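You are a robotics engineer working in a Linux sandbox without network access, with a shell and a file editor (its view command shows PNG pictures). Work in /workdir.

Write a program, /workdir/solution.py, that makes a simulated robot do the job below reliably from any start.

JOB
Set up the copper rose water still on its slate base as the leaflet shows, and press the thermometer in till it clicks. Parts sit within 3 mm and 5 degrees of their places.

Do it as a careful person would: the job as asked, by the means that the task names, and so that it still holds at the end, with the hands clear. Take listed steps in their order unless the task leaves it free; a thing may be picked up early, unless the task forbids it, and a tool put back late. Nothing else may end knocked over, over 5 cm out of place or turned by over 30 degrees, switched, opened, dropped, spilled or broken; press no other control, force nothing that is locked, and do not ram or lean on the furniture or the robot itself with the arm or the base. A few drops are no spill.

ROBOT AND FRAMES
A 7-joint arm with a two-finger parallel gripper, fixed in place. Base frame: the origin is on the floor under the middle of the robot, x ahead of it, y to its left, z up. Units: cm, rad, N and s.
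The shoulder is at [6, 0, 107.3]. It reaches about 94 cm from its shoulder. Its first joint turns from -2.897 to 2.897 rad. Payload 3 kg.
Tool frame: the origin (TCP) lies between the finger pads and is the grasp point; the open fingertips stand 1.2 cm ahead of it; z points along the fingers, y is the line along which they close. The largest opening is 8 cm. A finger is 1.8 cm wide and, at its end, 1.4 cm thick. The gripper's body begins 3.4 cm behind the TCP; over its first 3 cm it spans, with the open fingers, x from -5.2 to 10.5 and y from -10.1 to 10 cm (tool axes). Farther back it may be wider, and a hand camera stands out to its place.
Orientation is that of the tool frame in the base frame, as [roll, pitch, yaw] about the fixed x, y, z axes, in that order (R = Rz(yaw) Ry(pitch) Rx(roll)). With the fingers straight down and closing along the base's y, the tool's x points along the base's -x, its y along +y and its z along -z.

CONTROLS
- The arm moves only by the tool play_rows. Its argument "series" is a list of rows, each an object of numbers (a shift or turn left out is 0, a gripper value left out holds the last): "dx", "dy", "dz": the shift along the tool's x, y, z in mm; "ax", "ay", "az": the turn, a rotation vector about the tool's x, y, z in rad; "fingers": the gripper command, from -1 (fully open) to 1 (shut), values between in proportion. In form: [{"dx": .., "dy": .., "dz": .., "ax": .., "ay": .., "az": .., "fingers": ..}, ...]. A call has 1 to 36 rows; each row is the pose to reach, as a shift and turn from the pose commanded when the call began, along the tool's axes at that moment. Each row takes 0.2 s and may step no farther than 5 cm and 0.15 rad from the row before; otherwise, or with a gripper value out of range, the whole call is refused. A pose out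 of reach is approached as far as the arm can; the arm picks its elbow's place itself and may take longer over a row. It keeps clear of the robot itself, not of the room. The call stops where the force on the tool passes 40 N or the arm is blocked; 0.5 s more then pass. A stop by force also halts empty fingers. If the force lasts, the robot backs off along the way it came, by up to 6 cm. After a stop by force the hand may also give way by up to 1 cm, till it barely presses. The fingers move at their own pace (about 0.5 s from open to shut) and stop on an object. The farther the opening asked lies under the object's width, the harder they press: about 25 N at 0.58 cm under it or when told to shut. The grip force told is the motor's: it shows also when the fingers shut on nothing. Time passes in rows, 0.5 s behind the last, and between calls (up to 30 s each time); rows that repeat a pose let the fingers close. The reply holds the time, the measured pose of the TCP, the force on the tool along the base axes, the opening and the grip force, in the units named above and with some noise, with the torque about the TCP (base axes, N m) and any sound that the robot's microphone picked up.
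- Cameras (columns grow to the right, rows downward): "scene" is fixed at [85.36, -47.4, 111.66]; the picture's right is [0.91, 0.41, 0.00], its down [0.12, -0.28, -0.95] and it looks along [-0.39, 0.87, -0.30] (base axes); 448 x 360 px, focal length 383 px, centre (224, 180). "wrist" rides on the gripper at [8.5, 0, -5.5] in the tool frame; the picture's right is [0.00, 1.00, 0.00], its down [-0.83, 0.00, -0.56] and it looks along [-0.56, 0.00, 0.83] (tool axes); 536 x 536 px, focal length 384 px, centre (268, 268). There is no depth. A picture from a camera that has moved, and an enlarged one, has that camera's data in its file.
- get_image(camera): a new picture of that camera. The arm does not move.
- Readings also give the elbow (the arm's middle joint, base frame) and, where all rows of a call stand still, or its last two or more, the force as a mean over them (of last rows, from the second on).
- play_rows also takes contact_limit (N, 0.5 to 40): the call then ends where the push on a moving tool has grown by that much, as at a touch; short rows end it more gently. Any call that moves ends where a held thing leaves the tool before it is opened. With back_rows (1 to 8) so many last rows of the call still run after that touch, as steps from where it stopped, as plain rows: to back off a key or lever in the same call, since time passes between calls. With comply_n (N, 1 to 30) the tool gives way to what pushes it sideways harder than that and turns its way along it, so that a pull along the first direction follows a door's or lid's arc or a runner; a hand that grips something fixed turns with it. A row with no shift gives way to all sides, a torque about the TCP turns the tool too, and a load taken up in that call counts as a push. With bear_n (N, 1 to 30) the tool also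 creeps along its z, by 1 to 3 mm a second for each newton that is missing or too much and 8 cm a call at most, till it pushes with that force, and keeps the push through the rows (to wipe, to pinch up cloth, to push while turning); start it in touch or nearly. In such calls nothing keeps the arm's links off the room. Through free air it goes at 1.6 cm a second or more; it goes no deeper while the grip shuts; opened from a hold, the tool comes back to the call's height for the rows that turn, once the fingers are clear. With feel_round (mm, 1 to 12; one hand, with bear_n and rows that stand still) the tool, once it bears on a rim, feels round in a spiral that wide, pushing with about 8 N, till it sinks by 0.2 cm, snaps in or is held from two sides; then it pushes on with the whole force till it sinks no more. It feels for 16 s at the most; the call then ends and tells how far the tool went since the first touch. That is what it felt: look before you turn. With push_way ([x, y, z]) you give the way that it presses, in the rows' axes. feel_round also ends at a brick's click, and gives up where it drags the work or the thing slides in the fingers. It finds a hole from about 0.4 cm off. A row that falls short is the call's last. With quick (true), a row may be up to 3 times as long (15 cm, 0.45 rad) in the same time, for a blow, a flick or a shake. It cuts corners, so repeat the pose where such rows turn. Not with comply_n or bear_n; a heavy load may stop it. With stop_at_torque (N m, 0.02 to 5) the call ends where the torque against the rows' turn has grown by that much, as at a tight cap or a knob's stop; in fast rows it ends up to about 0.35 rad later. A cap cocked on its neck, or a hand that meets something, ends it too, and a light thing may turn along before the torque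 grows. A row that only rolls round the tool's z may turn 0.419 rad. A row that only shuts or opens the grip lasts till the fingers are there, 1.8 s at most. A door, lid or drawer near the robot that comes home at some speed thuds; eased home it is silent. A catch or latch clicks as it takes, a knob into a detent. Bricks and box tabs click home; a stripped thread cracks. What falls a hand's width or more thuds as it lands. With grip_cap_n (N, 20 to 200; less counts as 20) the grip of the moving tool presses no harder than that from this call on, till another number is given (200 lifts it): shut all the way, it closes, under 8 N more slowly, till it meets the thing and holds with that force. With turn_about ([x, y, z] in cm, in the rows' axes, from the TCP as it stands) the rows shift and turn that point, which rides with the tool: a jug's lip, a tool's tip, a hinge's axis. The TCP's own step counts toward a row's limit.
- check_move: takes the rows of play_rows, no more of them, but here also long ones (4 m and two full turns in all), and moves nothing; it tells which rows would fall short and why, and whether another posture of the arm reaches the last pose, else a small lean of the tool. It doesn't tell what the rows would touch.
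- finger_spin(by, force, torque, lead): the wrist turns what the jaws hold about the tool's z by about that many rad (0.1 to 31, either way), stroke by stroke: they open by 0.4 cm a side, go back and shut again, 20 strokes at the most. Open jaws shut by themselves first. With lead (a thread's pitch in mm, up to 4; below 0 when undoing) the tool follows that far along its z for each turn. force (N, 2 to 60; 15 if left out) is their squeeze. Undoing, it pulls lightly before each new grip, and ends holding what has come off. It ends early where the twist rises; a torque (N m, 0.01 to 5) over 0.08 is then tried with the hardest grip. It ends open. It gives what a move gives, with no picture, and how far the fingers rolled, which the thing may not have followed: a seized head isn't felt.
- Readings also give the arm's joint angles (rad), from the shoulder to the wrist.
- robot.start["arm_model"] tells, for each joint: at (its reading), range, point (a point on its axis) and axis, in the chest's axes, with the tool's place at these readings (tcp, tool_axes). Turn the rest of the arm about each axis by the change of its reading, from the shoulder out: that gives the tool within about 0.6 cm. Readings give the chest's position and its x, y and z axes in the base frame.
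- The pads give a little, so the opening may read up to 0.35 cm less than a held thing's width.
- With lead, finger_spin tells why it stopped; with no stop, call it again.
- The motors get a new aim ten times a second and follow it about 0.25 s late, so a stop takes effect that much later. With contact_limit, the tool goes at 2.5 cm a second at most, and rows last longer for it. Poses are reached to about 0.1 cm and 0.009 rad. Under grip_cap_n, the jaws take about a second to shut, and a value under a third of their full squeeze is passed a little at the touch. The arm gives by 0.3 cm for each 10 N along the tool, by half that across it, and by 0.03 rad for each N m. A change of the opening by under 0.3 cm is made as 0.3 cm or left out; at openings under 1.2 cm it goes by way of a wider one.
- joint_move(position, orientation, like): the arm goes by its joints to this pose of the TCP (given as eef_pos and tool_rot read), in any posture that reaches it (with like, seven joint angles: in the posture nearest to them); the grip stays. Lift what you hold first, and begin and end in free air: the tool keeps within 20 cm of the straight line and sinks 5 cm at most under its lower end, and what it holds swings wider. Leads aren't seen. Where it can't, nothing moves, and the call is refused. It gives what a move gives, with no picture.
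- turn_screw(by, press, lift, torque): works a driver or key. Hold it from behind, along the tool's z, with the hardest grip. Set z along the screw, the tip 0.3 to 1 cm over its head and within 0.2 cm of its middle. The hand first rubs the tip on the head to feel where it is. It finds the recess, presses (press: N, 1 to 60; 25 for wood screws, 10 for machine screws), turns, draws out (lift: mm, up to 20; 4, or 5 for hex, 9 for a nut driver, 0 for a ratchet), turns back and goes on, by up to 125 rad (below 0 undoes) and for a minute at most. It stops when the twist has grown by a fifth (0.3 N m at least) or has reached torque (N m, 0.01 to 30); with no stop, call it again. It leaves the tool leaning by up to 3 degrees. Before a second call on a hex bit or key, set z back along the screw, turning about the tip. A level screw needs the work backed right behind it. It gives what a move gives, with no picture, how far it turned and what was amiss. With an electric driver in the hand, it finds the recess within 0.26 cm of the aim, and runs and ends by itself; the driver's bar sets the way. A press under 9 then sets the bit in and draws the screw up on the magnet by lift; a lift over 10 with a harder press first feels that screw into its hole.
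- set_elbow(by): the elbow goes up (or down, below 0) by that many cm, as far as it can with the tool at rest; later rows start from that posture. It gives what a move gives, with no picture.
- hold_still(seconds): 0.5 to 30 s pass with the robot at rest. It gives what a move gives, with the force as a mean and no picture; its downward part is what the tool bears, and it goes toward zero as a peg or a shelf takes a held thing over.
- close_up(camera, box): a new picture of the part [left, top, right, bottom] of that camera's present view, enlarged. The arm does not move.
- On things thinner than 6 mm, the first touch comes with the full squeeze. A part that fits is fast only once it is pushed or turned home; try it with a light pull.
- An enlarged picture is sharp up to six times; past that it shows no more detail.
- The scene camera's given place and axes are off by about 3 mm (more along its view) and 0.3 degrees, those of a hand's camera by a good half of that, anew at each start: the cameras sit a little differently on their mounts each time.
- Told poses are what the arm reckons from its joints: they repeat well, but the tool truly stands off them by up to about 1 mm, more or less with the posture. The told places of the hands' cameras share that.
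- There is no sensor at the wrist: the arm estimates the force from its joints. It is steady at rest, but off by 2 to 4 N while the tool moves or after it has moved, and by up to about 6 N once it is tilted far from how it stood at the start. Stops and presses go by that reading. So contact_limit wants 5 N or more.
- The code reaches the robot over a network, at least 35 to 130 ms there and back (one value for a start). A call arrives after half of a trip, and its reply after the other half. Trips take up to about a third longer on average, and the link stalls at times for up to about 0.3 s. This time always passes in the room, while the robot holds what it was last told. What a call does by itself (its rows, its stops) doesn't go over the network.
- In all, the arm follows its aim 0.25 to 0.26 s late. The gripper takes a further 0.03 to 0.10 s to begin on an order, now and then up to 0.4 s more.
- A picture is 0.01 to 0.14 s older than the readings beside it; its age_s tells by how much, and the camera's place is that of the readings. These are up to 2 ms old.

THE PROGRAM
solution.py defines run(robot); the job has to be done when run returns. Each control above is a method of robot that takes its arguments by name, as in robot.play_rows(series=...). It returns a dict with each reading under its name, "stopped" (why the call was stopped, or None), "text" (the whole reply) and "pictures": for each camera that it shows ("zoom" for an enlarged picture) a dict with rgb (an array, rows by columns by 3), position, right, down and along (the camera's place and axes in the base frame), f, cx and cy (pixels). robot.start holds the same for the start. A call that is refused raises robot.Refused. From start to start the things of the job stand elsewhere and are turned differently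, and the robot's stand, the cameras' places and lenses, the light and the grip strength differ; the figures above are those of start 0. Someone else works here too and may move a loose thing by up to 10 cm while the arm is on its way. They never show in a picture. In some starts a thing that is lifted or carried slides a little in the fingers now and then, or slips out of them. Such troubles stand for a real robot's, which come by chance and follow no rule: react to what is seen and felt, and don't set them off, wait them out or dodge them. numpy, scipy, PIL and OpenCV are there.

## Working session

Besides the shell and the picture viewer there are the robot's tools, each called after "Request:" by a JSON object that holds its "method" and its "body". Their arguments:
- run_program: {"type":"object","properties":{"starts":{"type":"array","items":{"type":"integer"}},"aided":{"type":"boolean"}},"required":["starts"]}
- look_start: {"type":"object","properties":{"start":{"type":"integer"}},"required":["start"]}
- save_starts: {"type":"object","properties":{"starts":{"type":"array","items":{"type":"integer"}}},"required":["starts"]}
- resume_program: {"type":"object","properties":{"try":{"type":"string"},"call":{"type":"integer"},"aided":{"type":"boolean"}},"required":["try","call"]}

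Start 0 reads:
clock: 0.0
eef_pos: [49.24, 5.77, 106.34]
tool_rot: [-3.142, 0.0, -3.141]
ft_force: [0.0, 0.0, 0.0]
ft_torque: [0.0, 0.0, 0.0]
grip_width: 7.99
grip_force: 0.0
joint angles: [0.124, -0.326, 0.007, 2.442, 0.002, 1.025, 0.131]
elbow: [3.69, -0.2, 139.89]
chest position: [0.0, 0.01, 107.29]
chest axes: [[1.0, 0.0, 0.0], [0.0, 1.0, 0.0], [0.0, 0.0, 1.0]]
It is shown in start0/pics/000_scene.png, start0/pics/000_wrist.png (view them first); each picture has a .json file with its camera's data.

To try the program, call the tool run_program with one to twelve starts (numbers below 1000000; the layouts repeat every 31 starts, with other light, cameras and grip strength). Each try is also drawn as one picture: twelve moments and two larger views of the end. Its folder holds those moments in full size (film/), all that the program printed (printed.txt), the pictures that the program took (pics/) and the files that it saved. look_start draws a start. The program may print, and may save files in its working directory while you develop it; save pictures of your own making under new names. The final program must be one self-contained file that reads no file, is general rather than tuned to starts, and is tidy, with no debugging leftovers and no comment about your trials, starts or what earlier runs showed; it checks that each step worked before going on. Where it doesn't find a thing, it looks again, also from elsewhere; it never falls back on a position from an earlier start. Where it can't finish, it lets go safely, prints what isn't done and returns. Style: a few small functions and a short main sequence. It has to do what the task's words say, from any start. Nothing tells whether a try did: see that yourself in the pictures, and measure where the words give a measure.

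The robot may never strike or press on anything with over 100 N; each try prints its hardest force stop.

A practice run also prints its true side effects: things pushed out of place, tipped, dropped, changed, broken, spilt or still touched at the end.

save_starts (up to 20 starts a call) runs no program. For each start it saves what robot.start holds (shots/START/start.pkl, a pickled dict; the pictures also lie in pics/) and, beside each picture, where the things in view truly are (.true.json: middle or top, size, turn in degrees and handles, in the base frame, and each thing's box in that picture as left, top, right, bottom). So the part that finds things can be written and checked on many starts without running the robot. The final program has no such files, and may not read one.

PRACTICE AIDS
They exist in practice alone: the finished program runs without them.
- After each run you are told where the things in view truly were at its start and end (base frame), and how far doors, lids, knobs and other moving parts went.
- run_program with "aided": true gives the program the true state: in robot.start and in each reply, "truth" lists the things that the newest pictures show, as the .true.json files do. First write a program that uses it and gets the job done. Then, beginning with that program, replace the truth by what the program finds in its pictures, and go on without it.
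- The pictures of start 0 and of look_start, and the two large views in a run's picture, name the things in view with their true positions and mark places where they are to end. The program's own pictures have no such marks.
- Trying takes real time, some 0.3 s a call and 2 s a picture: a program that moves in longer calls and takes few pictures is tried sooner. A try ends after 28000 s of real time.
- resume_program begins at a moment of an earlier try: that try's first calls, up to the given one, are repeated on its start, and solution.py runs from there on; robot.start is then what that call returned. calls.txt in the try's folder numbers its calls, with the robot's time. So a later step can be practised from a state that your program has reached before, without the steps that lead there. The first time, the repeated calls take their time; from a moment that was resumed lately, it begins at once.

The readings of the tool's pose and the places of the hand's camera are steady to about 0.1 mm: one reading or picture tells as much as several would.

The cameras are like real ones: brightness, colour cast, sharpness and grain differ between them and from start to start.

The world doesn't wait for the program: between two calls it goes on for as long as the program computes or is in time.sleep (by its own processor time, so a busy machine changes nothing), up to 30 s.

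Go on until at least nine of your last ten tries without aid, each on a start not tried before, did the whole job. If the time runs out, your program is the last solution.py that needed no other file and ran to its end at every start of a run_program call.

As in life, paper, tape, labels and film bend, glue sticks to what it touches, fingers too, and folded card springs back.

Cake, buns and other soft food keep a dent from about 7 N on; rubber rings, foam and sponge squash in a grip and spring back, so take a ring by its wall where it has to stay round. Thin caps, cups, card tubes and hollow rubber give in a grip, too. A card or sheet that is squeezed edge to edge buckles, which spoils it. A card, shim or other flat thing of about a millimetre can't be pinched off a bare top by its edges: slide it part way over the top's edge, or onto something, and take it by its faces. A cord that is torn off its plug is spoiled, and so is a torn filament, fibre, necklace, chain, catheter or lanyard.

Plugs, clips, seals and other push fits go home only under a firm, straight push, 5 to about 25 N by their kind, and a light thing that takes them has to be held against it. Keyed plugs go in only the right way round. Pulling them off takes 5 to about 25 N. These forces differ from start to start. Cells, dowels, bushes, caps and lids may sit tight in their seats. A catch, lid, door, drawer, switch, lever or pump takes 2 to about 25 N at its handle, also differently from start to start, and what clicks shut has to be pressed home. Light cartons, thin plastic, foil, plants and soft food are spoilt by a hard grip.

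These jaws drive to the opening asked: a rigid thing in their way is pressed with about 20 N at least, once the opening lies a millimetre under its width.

```bash
cd /workdir && ls -laR . | head -50 && cat start0/pics/*.json; nproc; python3 -c "import numpy, scipy, cv2, PIL; print(numpy.__version__, scipy.__version__, cv2.__version__, PIL.__version__)"
```

```text
.:
total 16
drwxr-xr-x  4 agent agent 4096 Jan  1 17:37 .
drwxr-xr-x 22 root  root  4096 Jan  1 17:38 ..
drwxr-xr-x  2 agent agent 4096 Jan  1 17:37 pics
drwxr-xr-x  3 agent agent 4096 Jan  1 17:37 start0

./pics:
total 8
drwxr-xr-x 2 agent agent 4096 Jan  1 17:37 .
drwxr-xr-x 4 agent agent 4096 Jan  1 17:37 ..

./start0:
total 12
drwxr-xr-x 3 agent agent 4096 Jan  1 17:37 .
drwxr-xr-x 4 agent agent 4096 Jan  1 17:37 ..
drwxr-xr-x 2 agent agent 4096 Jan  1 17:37 pics

./start0/pics:
total 608
drwxr-xr-x 2 agent agent   4096 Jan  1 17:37 .
drwxr-xr-x 3 agent agent   4096 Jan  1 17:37 ..
-rw-r--r-- 1 agent agent    194 Jan  1  1970 000_scene.json
-rw-r--r-- 1 agent agent 251374 Jan  1  1970 000_scene.png
-rw-r--r-- 1 agent agent    192 Jan  1  1970 000_wrist.json
-rw-r--r-- 1 agent agent 348208 Jan  1  1970 000_wrist.png
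{"position": [85.36, -47.4, 111.66], "right": [0.9116, 0.4112, 0.0], "down": [0.1243, -0.2756, -0.9532], "along": [-0.3919, 0.8689, -0.3024], "f": 383.3, "cx": 224.0, "cy": 180.0, "age_s": 0.08}{"position": [40.73, 5.77, 111.78], "right": [0.0002, 1.0, 0.0003], "down": [0.8266, -0.0003, 0.5628], "along": [0.5628, 0.0001, -0.8266], "f": 383.7, "cx": 268.0, "cy": 268.0, "age_s": 0.019}2
2.3.5 1.16.1 4.12.0 12.3.0
```

View /workdir/start0/pics/000_scene.png

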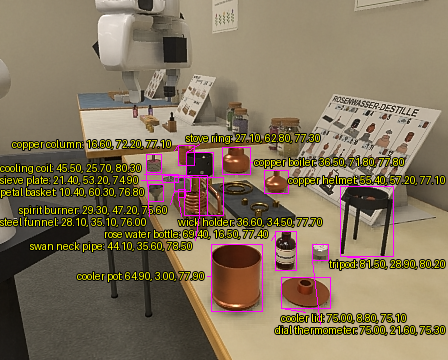

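View /workdir/start0/pics/000_wrist.png

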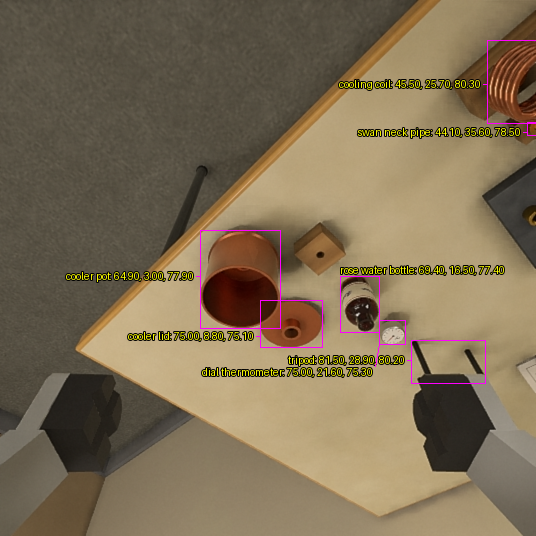

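Request:
{"method": "save_starts", "body": {"starts": [0,1,2,3,4,5,6,7,8,9,10,11,12,13,14,15,16,17,18,19]}}

```text
shots/0: start.pkl, pics/000_scene.true.json, pics/000_wrist.true.json
shots/1: start.pkl, pics/000_scene.true.json, pics/000_wrist.true.json
shots/2: start.pkl, pics/000_scene.true.json, pics/000_wrist.true.json
shots/3: start.pkl, pics/000_scene.true.json, pics/000_wrist.true.json
shots/4: start.pkl, pics/000_scene.true.json, pics/000_wrist.true.json
shots/5: start.pkl, pics/000_scene.true.json, pics/000_wrist.true.json
shots/6: start.pkl, pics/000_scene.true.json, pics/000_wrist.true.json
shots/7: start.pkl, pics/000_scene.true.json, pics/000_wrist.true.json
shots/8: start.pkl, pics/000_scene.true.json, pics/000_wrist.true.json
shots/9: start.pkl, pics/000_scene.true.json, pics/000_wrist.true.json
shots/10: start.pkl, pics/000_scene.true.json, pics/000_wrist.true.json
shots/11: start.pkl, pics/000_scene.true.json, pics/000_wrist.true.json
shots/12: start.pkl, pics/000_scene.true.json, pics/000_wrist.true.json
shots/13: start.pkl, pics/000_scene.true.json, pics/000_wrist.true.json
shots/14: start.pkl, pics/000_scene.true.json, pics/000_wrist.true.json
shots/15: start.pkl, pics/000_scene.true.json, pics/000_wrist.true.json
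shots/16: start.pkl, pics/000_scene.true.json, pics/000_wrist.true.json
shots/17: start.pkl, pics/000_scene.true.json, pics/000_wrist.true.json
shots/18: start.pkl, pics/000_scene.true.json, pics/000_wrist.true.json
shots/19: start.pkl, pics/000_scene.true.json, pics/000_wrist.true.json
```

Request:
{"method": "look_start", "body": {"start": 1}}

```text
clock: 0.0
eef_pos: [44.1, 19.41, 99.85]
tool_rot: [-3.141, 0.0, -3.139]
ft_force: [0.0, 0.0, 0.0]
ft_torque: [0.0, 0.0, 0.0]
grip_width: 8.01
grip_force: 0.0
joint angles: [0.463, -0.262, 0.009, 2.56, 0.003, 0.841, 0.466]
elbow: [5.82, 0.01, 139.99]
chest position: [0.01, 0.0, 107.28]
chest axes: [[1.0, 0.0004, 0.0], [-0.0004, 1.0, 0.0], [0.0, 0.0, 1.0]]
pictures: runs/002_start1/pics/000_scene.png, runs/002_start1/pics/000_wrist.png
```

```bash
cd /workdir && cat shots/0/pics/000_scene.true.json; echo; cat shots/0/pics/000_wrist.true.json; python3 -c "
import pickle
s=pickle.load(open('shots/0/start.pkl','rb'))
for k,v in s.items():
    if k!='pictures': print(k,v)
for k,v in s['pictures'].items(): print(k,{a:(b if a!='rgb' else b.shape) for a,b in v.items()})
"
```

```text
{"time_s": 0.0, "things": [{"name": "spirit burner", "centre": [29.3, 47.2, 75.6], "size": [4.7, 4.7, 3.2], "yaw": -3.0, "tilt": 0, "foot_top_z": [74.0, 77.2], "box": [174, 177, 190, 191]}, {"name": "wick holder", "centre": [36.6, 34.5, 77.7], "size": [2.1, 2.1, 2.4], "yaw": -45.0, "tilt": 0, "foot_top_z": [76.4, 78.9], "box": [178, 189, 185, 197]}, {"name": "stove ring", "centre": [27.1, 62.8, 77.3], "size": [8.8, 8.8, 6.6], "yaw": 157.0, "tilt": 0, "foot_top_z": [74.0, 80.6], "box": [186, 152, 213, 177]}, {"name": "copper boiler", "centre": [36.5, 71.8, 77.8], "size": [9.6, 9.6, 7.6], "yaw": 40.0, "tilt": 0, "foot_top_z": [74.0, 81.6], "box": [222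, 147, 250, 174]}, {"name": "sieve plate", "centre": [21.4, 53.2, 74.9], "size": [4.9, 4.9, 1.8], "yaw": 13.0, "tilt": 0, "foot_top_z": [74.0, 75.8], "box": [162, 174, 178, 182]}, {"name": "copper column", "centre": [16.6, 72.2, 77.1], "size": [5.7, 5.7, 6.2], "yaw": 5.0, "tilt": 0, "foot_top_z": [74.0, 80.2], "box": [178, 145, 194, 165]}, {"name": "petal basket", "centre": [10.4, 60.3, 76.8], "size": [4.9, 4.9, 5.6], "yaw": 139.0, "tilt": 0, "foot_top_z": [74.0, 79.6], "box": [146, 154, 161, 172]}, {"name": "copper helmet", "centre": [55.4, 57.2, 77.1], "size": [7.2, 7.2, 6.2], "yaw": -148.0, "tilt": 0, "foot_top_z": [74.0, 80.2], "box": [264, 170, 288, 193]}, {"name": "rose water bottle", "centre": [69.4, 16.5, 77.4], "size": [3.7, 3.7, 6.8], "yaw": 107.0, "tilt": 0, "foot_top_z": [74.0, 80.8], "box": [275, 231, 296, 270]}, {"name": "steel funnel", "centre": [28.1, 35.1, 76.0], "size": [4.2, 4.2, 4.1], "yaw": -158.0, "tilt": 0, "foot_top_z": [74.0, 78.1], "box": [148, 184, 163, 201]}, {"name": "tripod", "centre": [81.5, 28.9, 80.2], "size": [8.7, 9.0, 12.4], "yaw": 138.0, "tilt": 0, "foot_top_z": [74.0, 86.4], "box": [340, 186, 393, 256]}, {"name": "cooler pot", "centre": [64.9, 3.0, 77.9], "size": [8.0, 8.0, 7.8], "yaw": -139.0, "tilt": 0, "foot_top_z": [74.0, 81.8], "box": [211, 244, 262, 311]}, {"name": "cooling coil", "centre": [45.5, 25.7, 80.3], "size": [5.3, 5.3, 11.4], "yaw": -45.0, "tilt": 0, "foot_top_z": [74.6, 86.0], "box": [184, 175, 207, 215]}, {"name": "cooler lid", "centre": [75.0, 8.8, 75.1], "size": [8.0, 8.0, 2.2], "yaw": 143.0, "tilt": 0, "foot_top_z": [74.0, 76.2], "box": [281, 277, 330, 308]}, {"name": "swan neck pipe", "centre": [44.1, 35.6, 78.5], "size": [17.2, 1.7, 7.7], "yaw": -45.0, "tilt": 0, "foot_top_z": [74.6, 82.3], "box": [199, 177, 223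, 215]}, {"name": "dial thermometer", "centre": [75.0, 21.6, 75.3], "size": [3.0, 3.0, 2.7], "yaw": 150.0, "tilt": 0, "foot_top_z": [74.0, 76.7], "box": [312, 244, 328, 260]}]}
{"time_s": 0.0, "things": [{"name": "spirit burner", "centre": [29.3, 47.2, 75.6], "size": [4.7, 4.7, 3.2], "yaw": -3.0, "tilt": 0, "foot_top_z": [74.0, 77.2]}, {"name": "wick holder", "centre": [36.6, 34.5, 77.7], "size": [2.1, 2.1, 2.4], "yaw": -45.0, "tilt": 0, "foot_top_z": [76.4, 78.9]}, {"name": "stove ring", "centre": [27.1, 62.8, 77.3], "size": [8.8, 8.8, 6.6], "yaw": 157.0, "tilt": 0, "foot_top_z": [74.0, 80.6]}, {"name": "copper boiler", "centre": [36.5, 71.8, 77.8], "size": [9.6, 9.6, 7.6], "yaw": 40.0, "tilt": 0, "foot_top_z": [74.0, 81.6]}, {"name": "sieve plate", "centre": [21.4, 53.2, 74.9], "size": [4.9, 4.9, 1.8], "yaw": 13.0, "tilt": 0, "foot_top_z": [74.0, 75.8]}, {"name": "copper column", "centre": [16.6, 72.2, 77.1], "size": [5.7, 5.7, 6.2], "yaw": 5.0, "tilt": 0, "foot_top_z": [74.0, 80.2]}, {"name": "petal basket", "centre": [10.4, 60.3, 76.8], "size": [4.9, 4.9, 5.6], "yaw": 139.0, "tilt": 0, "foot_top_z": [74.0, 79.6]}, {"name": "copper helmet", "centre": [55.4, 57.2, 77.1], "size": [7.2, 7.2, 6.2], "yaw": -148.0, "tilt": 0, "foot_top_z": [74.0, 80.2]}, {"name": "rose water bottle", "centre": [69.4, 16.5, 77.4], "size": [3.7, 3.7, 6.8], "yaw": 107.0, "tilt": 0, "foot_top_z": [74.0, 80.8], "box": [340, 276, 379, 332]}, {"name": "steel funnel", "centre": [28.1, 35.1, 76.0], "size": [4.2, 4.2, 4.1], "yaw": -158.0, "tilt": 0, "foot_top_z": [74.0, 78.1]}, {"name": "tripod", "centre": [81.5, 28.9, 80.2], "size": [8.7, 9.0, 12.4], "yaw": 138.0, "tilt": 0, "foot_top_z": [74.0, 86.4], "box": [411, 340, 485, 383]}, {"name": "cooler pot", "centre": [64.9, 3.0, 77.9], "size": [8.0, 8.0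, 7.8], "yaw": -139.0, "tilt": 0, "foot_top_z": [74.0, 81.8], "box": [200, 230, 280, 328]}, {"name": "cooling coil", "centre": [45.5, 25.7, 80.3], "size": [5.3, 5.3, 11.4], "yaw": -45.0, "tilt": 0, "foot_top_z": [74.6, 86.0], "box": [487, 40, 536, 123]}, {"name": "cooler lid", "centre": [75.0, 8.8, 75.1], "size": [8.0, 8.0, 2.2], "yaw": 143.0, "tilt": 0, "foot_top_z": [74.0, 76.2], "box": [260, 300, 322, 347]}, {"name": "swan neck pipe", "centre": [44.1, 35.6, 78.5], "size": [17.2, 1.7, 7.7], "yaw": -45.0, "tilt": 0, "foot_top_z": [74.6, 82.3], "box": [527, 122, 536, 135]}, {"name": "dial thermometer", "centre": [75.0, 21.6, 75.3], "size": [3.0, 3.0, 2.7], "yaw": 150.0, "tilt": 0, "foot_top_z": [74.0, 76.7], "box": [379, 320, 405, 344]}]}stopped None
text clock: 0.0
eef_pos: [49.24, 5.77, 106.34]
tool_rot: [-3.142, 0.0, -3.141]
ft_force: [0.0, 0.0, 0.0]
ft_torque: [0.0, 0.0, 0.0]
grip_width: 7.99
grip_force: 0.0
joint angles: [0.124, -0.326, 0.007, 2.442, 0.002, 1.025, 0.131]
elbow: [3.69, -0.2, 139.89]
chest position: [0.0, 0.01, 107.29]
chest axes: [[1.0, 0.0, 0.0], [0.0, 1.0, 0.0], [0.0, 0.0, 1.0]]
clock 0.0
eef_pos [49.24, 5.77, 106.34]
tool_rot [-3.142, 0.0, -3.141]
ft_force [0.0, 0.0, 0.0]
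ft_torque [0.0, 0.0, 0.0]
grip_width 7.99
grip_force 0.0
joint angles [0.124, -0.326, 0.007, 2.442, 0.002, 1.025, 0.131]
elbow [3.69, -0.2, 139.89]
chest position [0.0, 0.01, 107.29]
chest axes [[1.0, 0.0, 0.0], [0.0, 1.0, 0.0], [0.0, 0.0, 1.0]]
arm_model {'at': [0.12479, -0.32638, 0.00733, 2.44189, 0.00227, 1.02538, 0.1309], 'range': [[-2.86234, 2.86234], [-1.72788, 1.72788], [-2.86234, 2.86234], [0.10472, 3.03687], [-2.86234, 2.86234], [-0.57596, 3.12414], [-3.64774, 2.07694]], 'point': [[6.0, 0.0, 0.0], [6.0, 0.0, 0.0], [-4.05, -1.26, 29.93], [3.69, -0.23, 32.58], [40.49, 4.62, 19.74], [40.49, 4.62, 19.74], [49.23, 5.76, 9.04]], 'axis': [[0.0, 0.0, 1.0], [-0.1244, 0.9922, 0.0], [-0.3182, -0.0399, 0.9472], [-0.1313, 0.9913, -0.0024], [0.8481, 0.1111, -0.5181], [-0.1301, 0.9915, -0.0004], [0.0008, -0.0003, -1.0]], 'slides': [False, False, False, False, False, False, False], 'tcp': [49.23, 5.76, -0.96], 'tool_axes': [[-1.0, 0.0004, -0.0008], [0.0004, 1.0, -0.0003], [0.0008, -0.0003, -1.0]]}
scene {'position': array([ 85.36, -47.4 , 111.66]), 'right': array([0.9116, 0.4112, 0.    ]), 'down': array([ 0.1243, -0.2756, -0.9532]), 'along': array([-0.3919,  0.8689, -0.3024]), 'f': 383.3, 'cx': 224.0, 'cy': 180.0, 'age_s': 0.08, 'rgb': (360, 448, 3)}
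wrist {'position': array([ 40.73,   5.77, 111.78]), 'right': array([2.e-04, 1.e+00, 3.e-04]), 'down': array([ 8.266e-01, -3.000e-04,  5.628e-01]), 'along': array([ 5.628e-01,  1.000e-04, -8.266e-01]), 'f': 383.7, 'cx': 268.0, 'cy': 268.0, 'age_s': 0.019, 'rgb': (536, 536, 3)}
```

```bash
cd /workdir && python3 -c "
from PIL import Image
W=Image.new('RGB',(448*4,360*5))
for i in range(20):
    W.paste(Image.open(f'shots/{i}/pics/000_scene.png'),((i%4)*448,(i//4)*360))
W.save('pics/scenes.png')
W=Image.new('RGB',(400*5,400*4))
for i in range(20):
    W.paste(Image.open(f'shots/{i}/pics/000_wrist.png').resize((400,400)),((i%5)*400,(i//5)*400))
W.save('pics/wrists.png')
"
```

```text
(no output)
```

View /workdir/pics/scenes.png

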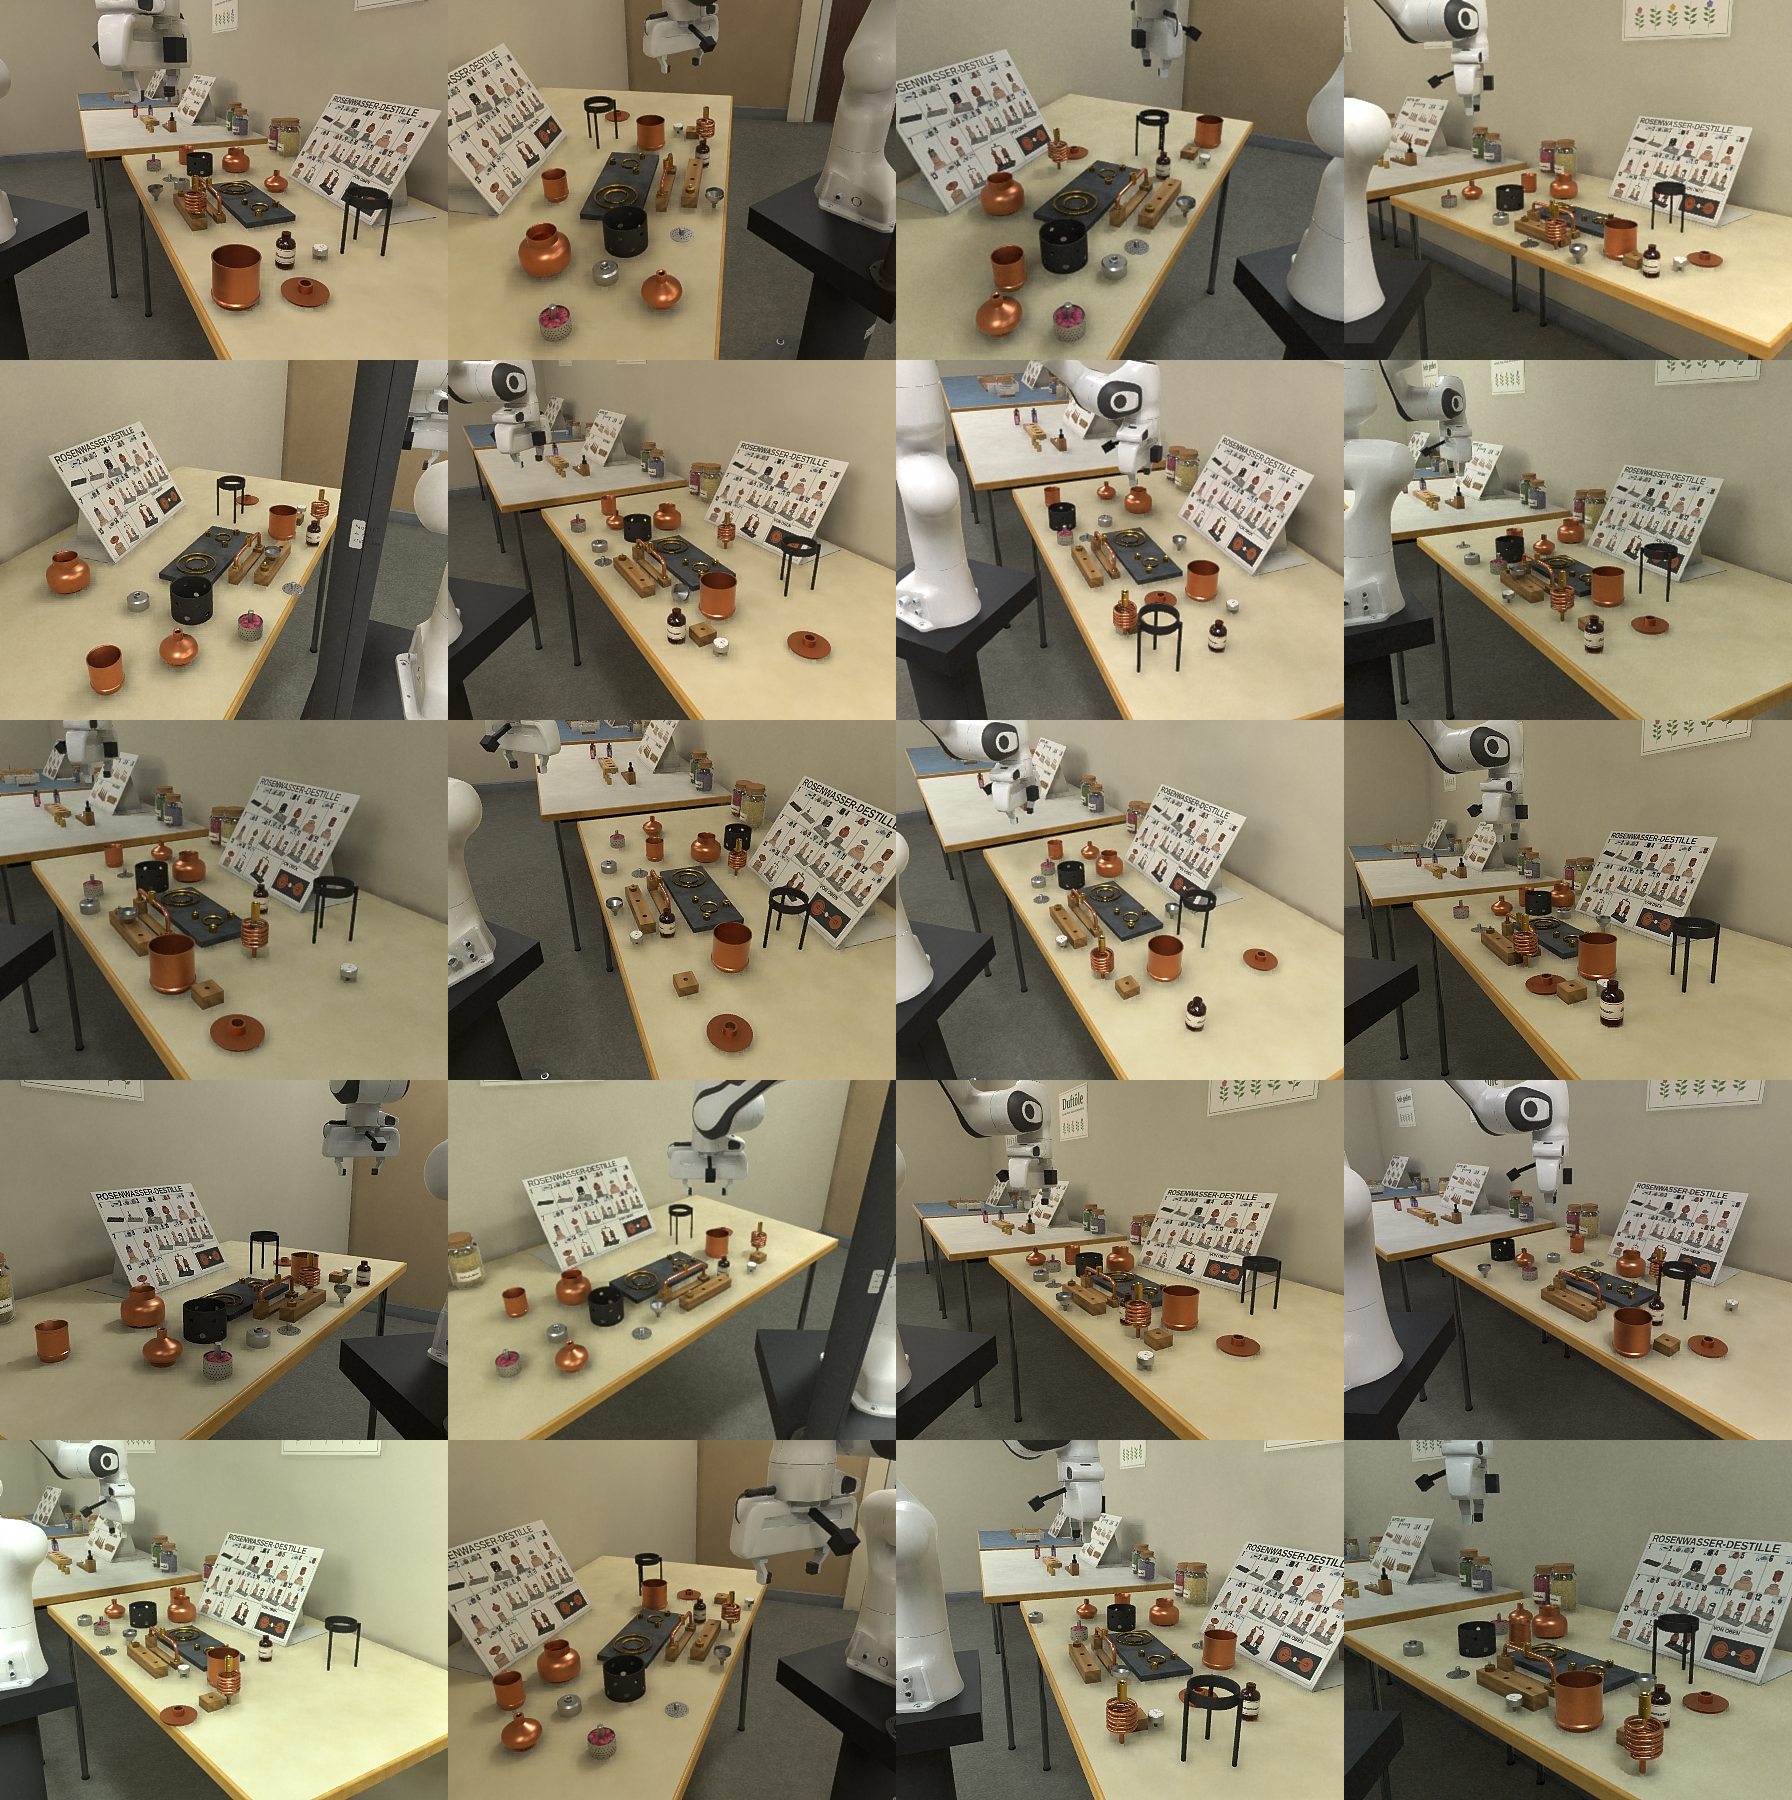

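View /workdir/pics/wrists.png

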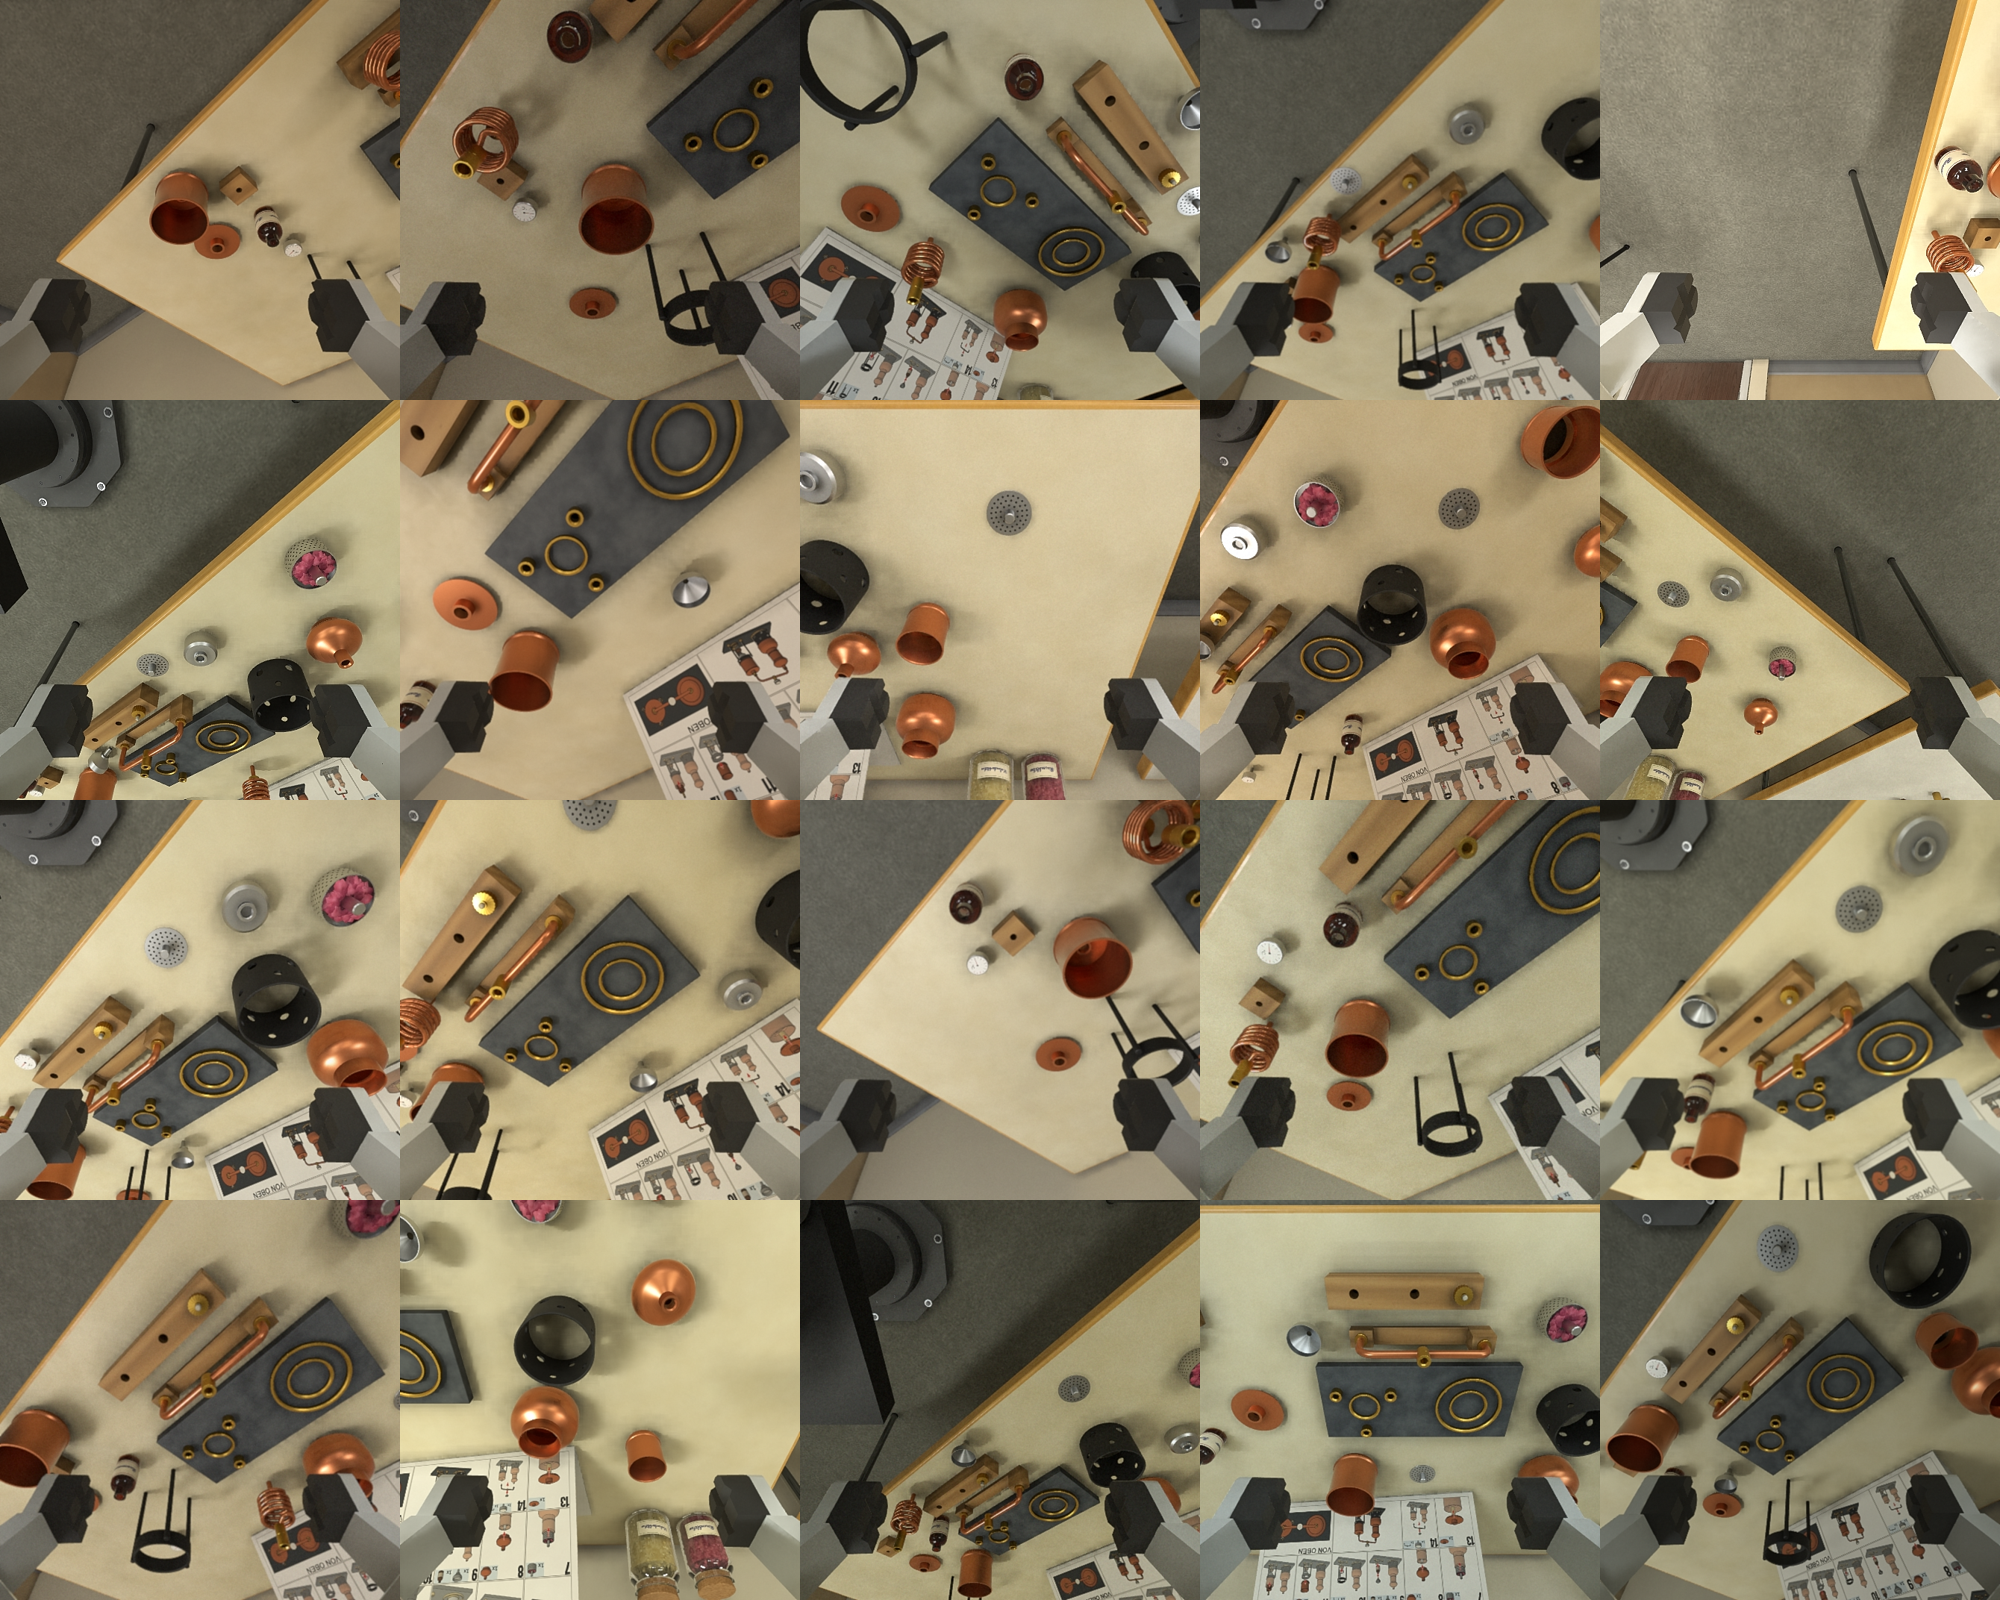

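View /workdir/runs/002_start1/pics/000_scene.png

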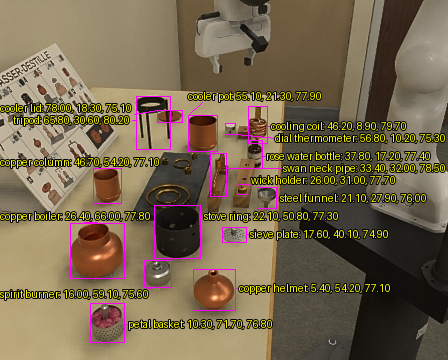

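Request:
{"method": "save_starts", "body": {"starts": [20,21,22,23,24,25,26,27,28,29,30,31,32,33]}}

```text
shots/20: start.pkl, pics/000_scene.true.json, pics/000_wrist.true.json
shots/21: start.pkl, pics/000_scene.true.json, pics/000_wrist.true.json
shots/22: start.pkl, pics/000_scene.true.json, pics/000_wrist.true.json
shots/23: start.pkl, pics/000_scene.true.json, pics/000_wrist.true.json
shots/24: start.pkl, pics/000_scene.true.json, pics/000_wrist.true.json
shots/25: start.pkl, pics/000_scene.true.json, pics/000_wrist.true.json
shots/26: start.pkl, pics/000_scene.true.json, pics/000_wrist.true.json
shots/27: start.pkl, pics/000_scene.true.json, pics/000_wrist.true.json
shots/28: start.pkl, pics/000_scene.true.json, pics/000_wrist.true.json
shots/29: start.pkl, pics/000_scene.true.json, pics/000_wrist.true.json
shots/30: start.pkl, pics/000_scene.true.json, pics/000_wrist.true.json
shots/31: start.pkl, pics/000_scene.true.json, pics/000_wrist.true.json
shots/32: start.pkl, pics/000_scene.true.json, pics/000_wrist.true.json
shots/33: start.pkl, pics/000_scene.true.json, pics/000_wrist.true.json
```

```bash
cd /workdir && python3 -c "
import json,pickle,numpy as np
for i in range(34):
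    s=pickle.load(open(f'shots/{i}/start.pkl','rb'))
    t={x['name']:x for x in json.load(open(f'shots/{i}/pics/000_scene.true.json'))['things']}
    p=t['swan neck pipe']
    print(i,s['eef_pos'],s['tool_rot'],'chest',s['chest position'],'pipe',p['centre'],p['yaw'],p['foot_top_z'],'f',s['pictures']['wrist']['f'],s['pictures']['scene']['f'],s['pictures']['scene']['position'],len(t))
"
```

```text
0 [49.24, 5.77, 106.34] [-3.142, 0.0, -3.141] chest [0.0, 0.01, 107.29] pipe [44.1, 35.6, 78.5] -45.0 [74.6, 82.3] f 383.7 383.3 [ 85.36 -47.4  111.66] 16
1 [44.1, 19.41, 99.85] [-3.141, 0.0, -3.139] chest [0.01, 0.0, 107.28] pipe [33.4, 32.0, 78.5] -45.0 [74.6, 82.3] f 383.7 464.9 [-42.15  88.38 133.13] 16
2 [18.74, -49.73, 101.97] [3.14, 0.0, 3.141] chest [-0.0, 0.02, 107.31] pipe [28.5, -37.0, 78.5] -135.0 [74.6, 82.3] f 383.7 439.0 [ 59.66  42.76 127.23] 16
3 [24.33, 40.44, 107.32] [3.141, 0.002, -3.14] chest [-0.01, -0.01, 107.28] pipe [44.0, 42.7, 78.5] -45.0 [74.6, 82.3] f 383.7 494.5 [ 47.94 -85.31 118.26] 16
4 [36.62, 15.4, 102.12] [3.141, 0.0, 3.142] chest [-0.0, 0.01, 107.29] pipe [26.0, 46.3, 78.5] 0.0 [74.6, 82.3] f 383.7 429.3 [-61.19  12.68 128.5 ] 16
5 [1.85, 47.69, 99.47] [3.141, 0.0, 3.14] chest [-0.01, 0.01, 107.31] pipe [40.5, 39.1, 78.5] -45.0 [74.6, 82.3] f 383.7 393.2 [ 71.29 -48.29 122.67] 16
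6 [38.05, 41.09, 99.23] [-3.142, 0.0, 3.142] chest [-0.02, -0.01, 107.29] pipe [29.9, 35.6, 78.5] -45.0 [74.6, 82.3] f 383.7 494.5 [ 83.43 -72.82 142.97] 16
7 [40.81, 38.4, 99.65] [3.14, 0.0, 3.141] chest [-0.02, -0.02, 107.31] pipe [46.3, -6.0, 78.5] -90.0 [74.6, 82.3] f 383.7 494.5 [ -10.22 -115.14  119.36] 16
8 [14.03, 52.13, 103.27] [-3.142, 0.0, -3.14] chest [-0.0, -0.01, 107.3] pipe [37.0, 28.5, 78.5] -45.0 [74.6, 82.3] f 383.7 454.6 [ 73.46 -56.06 117.  ] 16
9 [37.94, 3.66, 106.74] [3.141, 0.0, -3.142] chest [-0.0, 0.01, 107.32] pipe [42.6, -29.9, 78.5] -135.0 [74.6, 82.3] f 383.7 400.2 [-34.29 -73.38 131.33] 16
10 [15.28, 46.33, 99.4] [3.14, 0.0, -3.141] chest [0.01, 0.0, 107.3] pipe [37.0, 35.6, 78.5] -45.0 [74.6, 82.3] f 383.7 384.5 [ 72.14 -49.4  133.58] 16
11 [26.88, 49.02, 100.39] [3.142, 0.0, 3.141] chest [-0.01, -0.01, 107.29] pipe [33.4, 39.1, 78.5] -45.0 [74.6, 82.3] f 383.7 380.8 [ 67.05 -46.7  106.03] 16
12 [50.65, 2.88, 105.63] [-3.142, 0.0, 3.142] chest [-0.01, -0.01, 107.32] pipe [37.0, 28.5, 78.5] -45.0 [74.6, 82.3] f 383.7 453.8 [-62.57  59.39 110.15] 16
13 [39.29, 33.76, 101.97] [3.141, 0.0, -3.14] chest [0.02, 0.01, 107.31] pipe [33.4, 39.1, 78.5] -45.0 [74.6, 82.3] f 383.7 380.9 [-58.39  40.84 132.79] 16
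14 [13.23, 49.58, 98.82] [3.14, 0.0, -3.14] chest [-0.0, -0.01, 107.31] pipe [29.9, 49.7, 78.5] -45.0 [74.6, 82.3] f 383.7 371.6 [ 57.56 -40.31 106.54] 16
15 [40.53, 31.1, 101.06] [-3.141, 0.0, -3.14] chest [0.0, -0.01, 107.3] pipe [47.6, 32.1, 78.5] -45.0 [74.6, 82.3] f 383.7 350.9 [ 49.28 -57.09 115.86] 16
16 [43.25, 22.02, 103.78] [3.141, 0.0, 3.14] chest [-0.01, 0.01, 107.31] pipe [41.3, -11.0, 78.5] -90.0 [74.6, 82.3] f 383.7 494.5 [ -12.39 -124.69  127.34] 16
17 [-5.72, 41.02, 106.18] [-3.14, -0.002, 3.14] chest [-0.0, -0.01, 107.31] pipe [33.4, 39.1, 78.5] -45.0 [74.6, 82.3] f 383.7 425.8 [-53.08  83.82 126.66] 16
18 [40.26, 1.25, 105.69] [3.141, 0.0, 3.142] chest [0.0, 0.01, 107.29] pipe [46.3, 4.0, 78.5] -90.0 [74.6, 82.3] f 383.7 420.1 [ 19.22 -89.95 115.52] 16
19 [25.97, 42.47, 106.31] [3.142, 0.0, -3.14] chest [-0.01, 0.02, 107.29] pipe [37.0, 35.6, 78.5] -45.0 [74.6, 82.3] f 383.7 494.5 [ 49.17 -56.5  110.75] 16
20 [17.63, 52.51, 101.36] [3.141, 0.0, -3.14] chest [0.02, -0.01, 107.3] pipe [40.5, 32.0, 78.5] -45.0 [74.6, 82.3] f 383.7 425.0 [102.59 -33.72 115.19] 16
21 [46.13, 23.67, 106.14] [-3.142, 0.0, -3.142] chest [-0.01, -0.01, 107.3] pipe [33.4, 39.1, 78.5] -45.0 [74.6, 82.3] f 383.7 494.5 [-78.78  91.92 141.35] 16
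22 [39.93, 27.53, 103.36] [-3.142, 0.0, -3.141] chest [-0.01, -0.02, 107.29] pipe [29.9, 42.6, 78.5] -45.0 [74.6, 82.3] f 383.7 435.4 [ 35.08 -50.64 108.02] 16
23 [48.05, 6.94, 100.84] [-3.142, 0.002, -3.14] chest [-0.0, 0.02, 107.3] pipe [37.0, 28.5, 78.5] -45.0 [74.6, 82.3] f 383.7 401.2 [-35.68  77.95 131.86] 16
24 [15.34, 37.07, 99.88] [-3.142, 0.0, -3.14] chest [0.0, -0.0, 107.3] pipe [33.4, 39.1, 78.5] -45.0 [74.6, 82.3] f 383.7 494.5 [ 87.86 -83.51 112.01] 16
25 [36.8, 29.17, 106.53] [3.142, 0.0, -3.142] chest [0.01, -0.0, 107.29] pipe [51.3, 4.0, 78.5] -90.0 [74.6, 82.3] f 383.7 459.7 [-13.63  73.73 107.88] 16
26 [52.5, 19.39, 104.73] [3.141, 0.0, -3.142] chest [0.01, -0.0, 107.3] pipe [37.0, 28.5, 78.5] -45.0 [74.6, 82.3] f 383.7 417.1 [ 77.85 -60.03 118.26] 16
27 [0.66, 48.52, 108.91] [3.142, 0.0, -3.141] chest [0.01, -0.0, 107.31] pipe [29.9, 35.6, 78.5] -45.0 [74.6, 82.3] f 383.7 383.8 [-50.46  76.11 126.19] 16
28 [4.38, 43.57, 104.78] [3.141, 0.0, 3.141] chest [0.0, -0.01, 107.3] pipe [37.0, 42.6, 78.5] -45.0 [74.6, 82.3] f 383.7 494.5 [ 85.02 -71.56 126.07] 16
29 [48.04, -6.78, 103.18] [-3.142, 0.0, -3.142] chest [0.01, -0.03, 107.3] pipe [56.3, -1.0, 78.5] -90.0 [74.6, 82.3] f 383.7 494.5 [-34.12  92.97 130.75] 16
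30 [25.45, 43.23, 100.22] [3.141, 0.0, -3.141] chest [-0.01, -0.02, 107.31] pipe [40.5, 32.0, 78.5] -45.0 [74.6, 82.3] f 383.7 494.5 [ 54.54 -86.71 141.98] 16
31 [10.53, 41.77, 108.37] [3.14, 0.0, -3.141] chest [-0.0, -0.01, 107.31] pipe [44.1, 35.6, 78.5] -45.0 [74.6, 82.3] f 383.7 438.6 [-44.84  75.55 105.96] 16
32 [48.98, 5.75, 98.13] [3.142, -0.002, 3.141] chest [-0.0, 0.02, 107.3] pipe [33.4, 32.0, 78.5] -45.0 [74.6, 82.3] f 383.7 474.3 [-49.33  81.59 127.9 ] 16
33 [37.65, -30.6, 106.25] [-3.141, 0.0, -3.141] chest [0.02, 0.01, 107.3] pipe [28.5, -37.0, 78.5] -135.0 [74.6, 82.3] f 383.7 422.4 [-55.54 -65.47 122.75] 16
```

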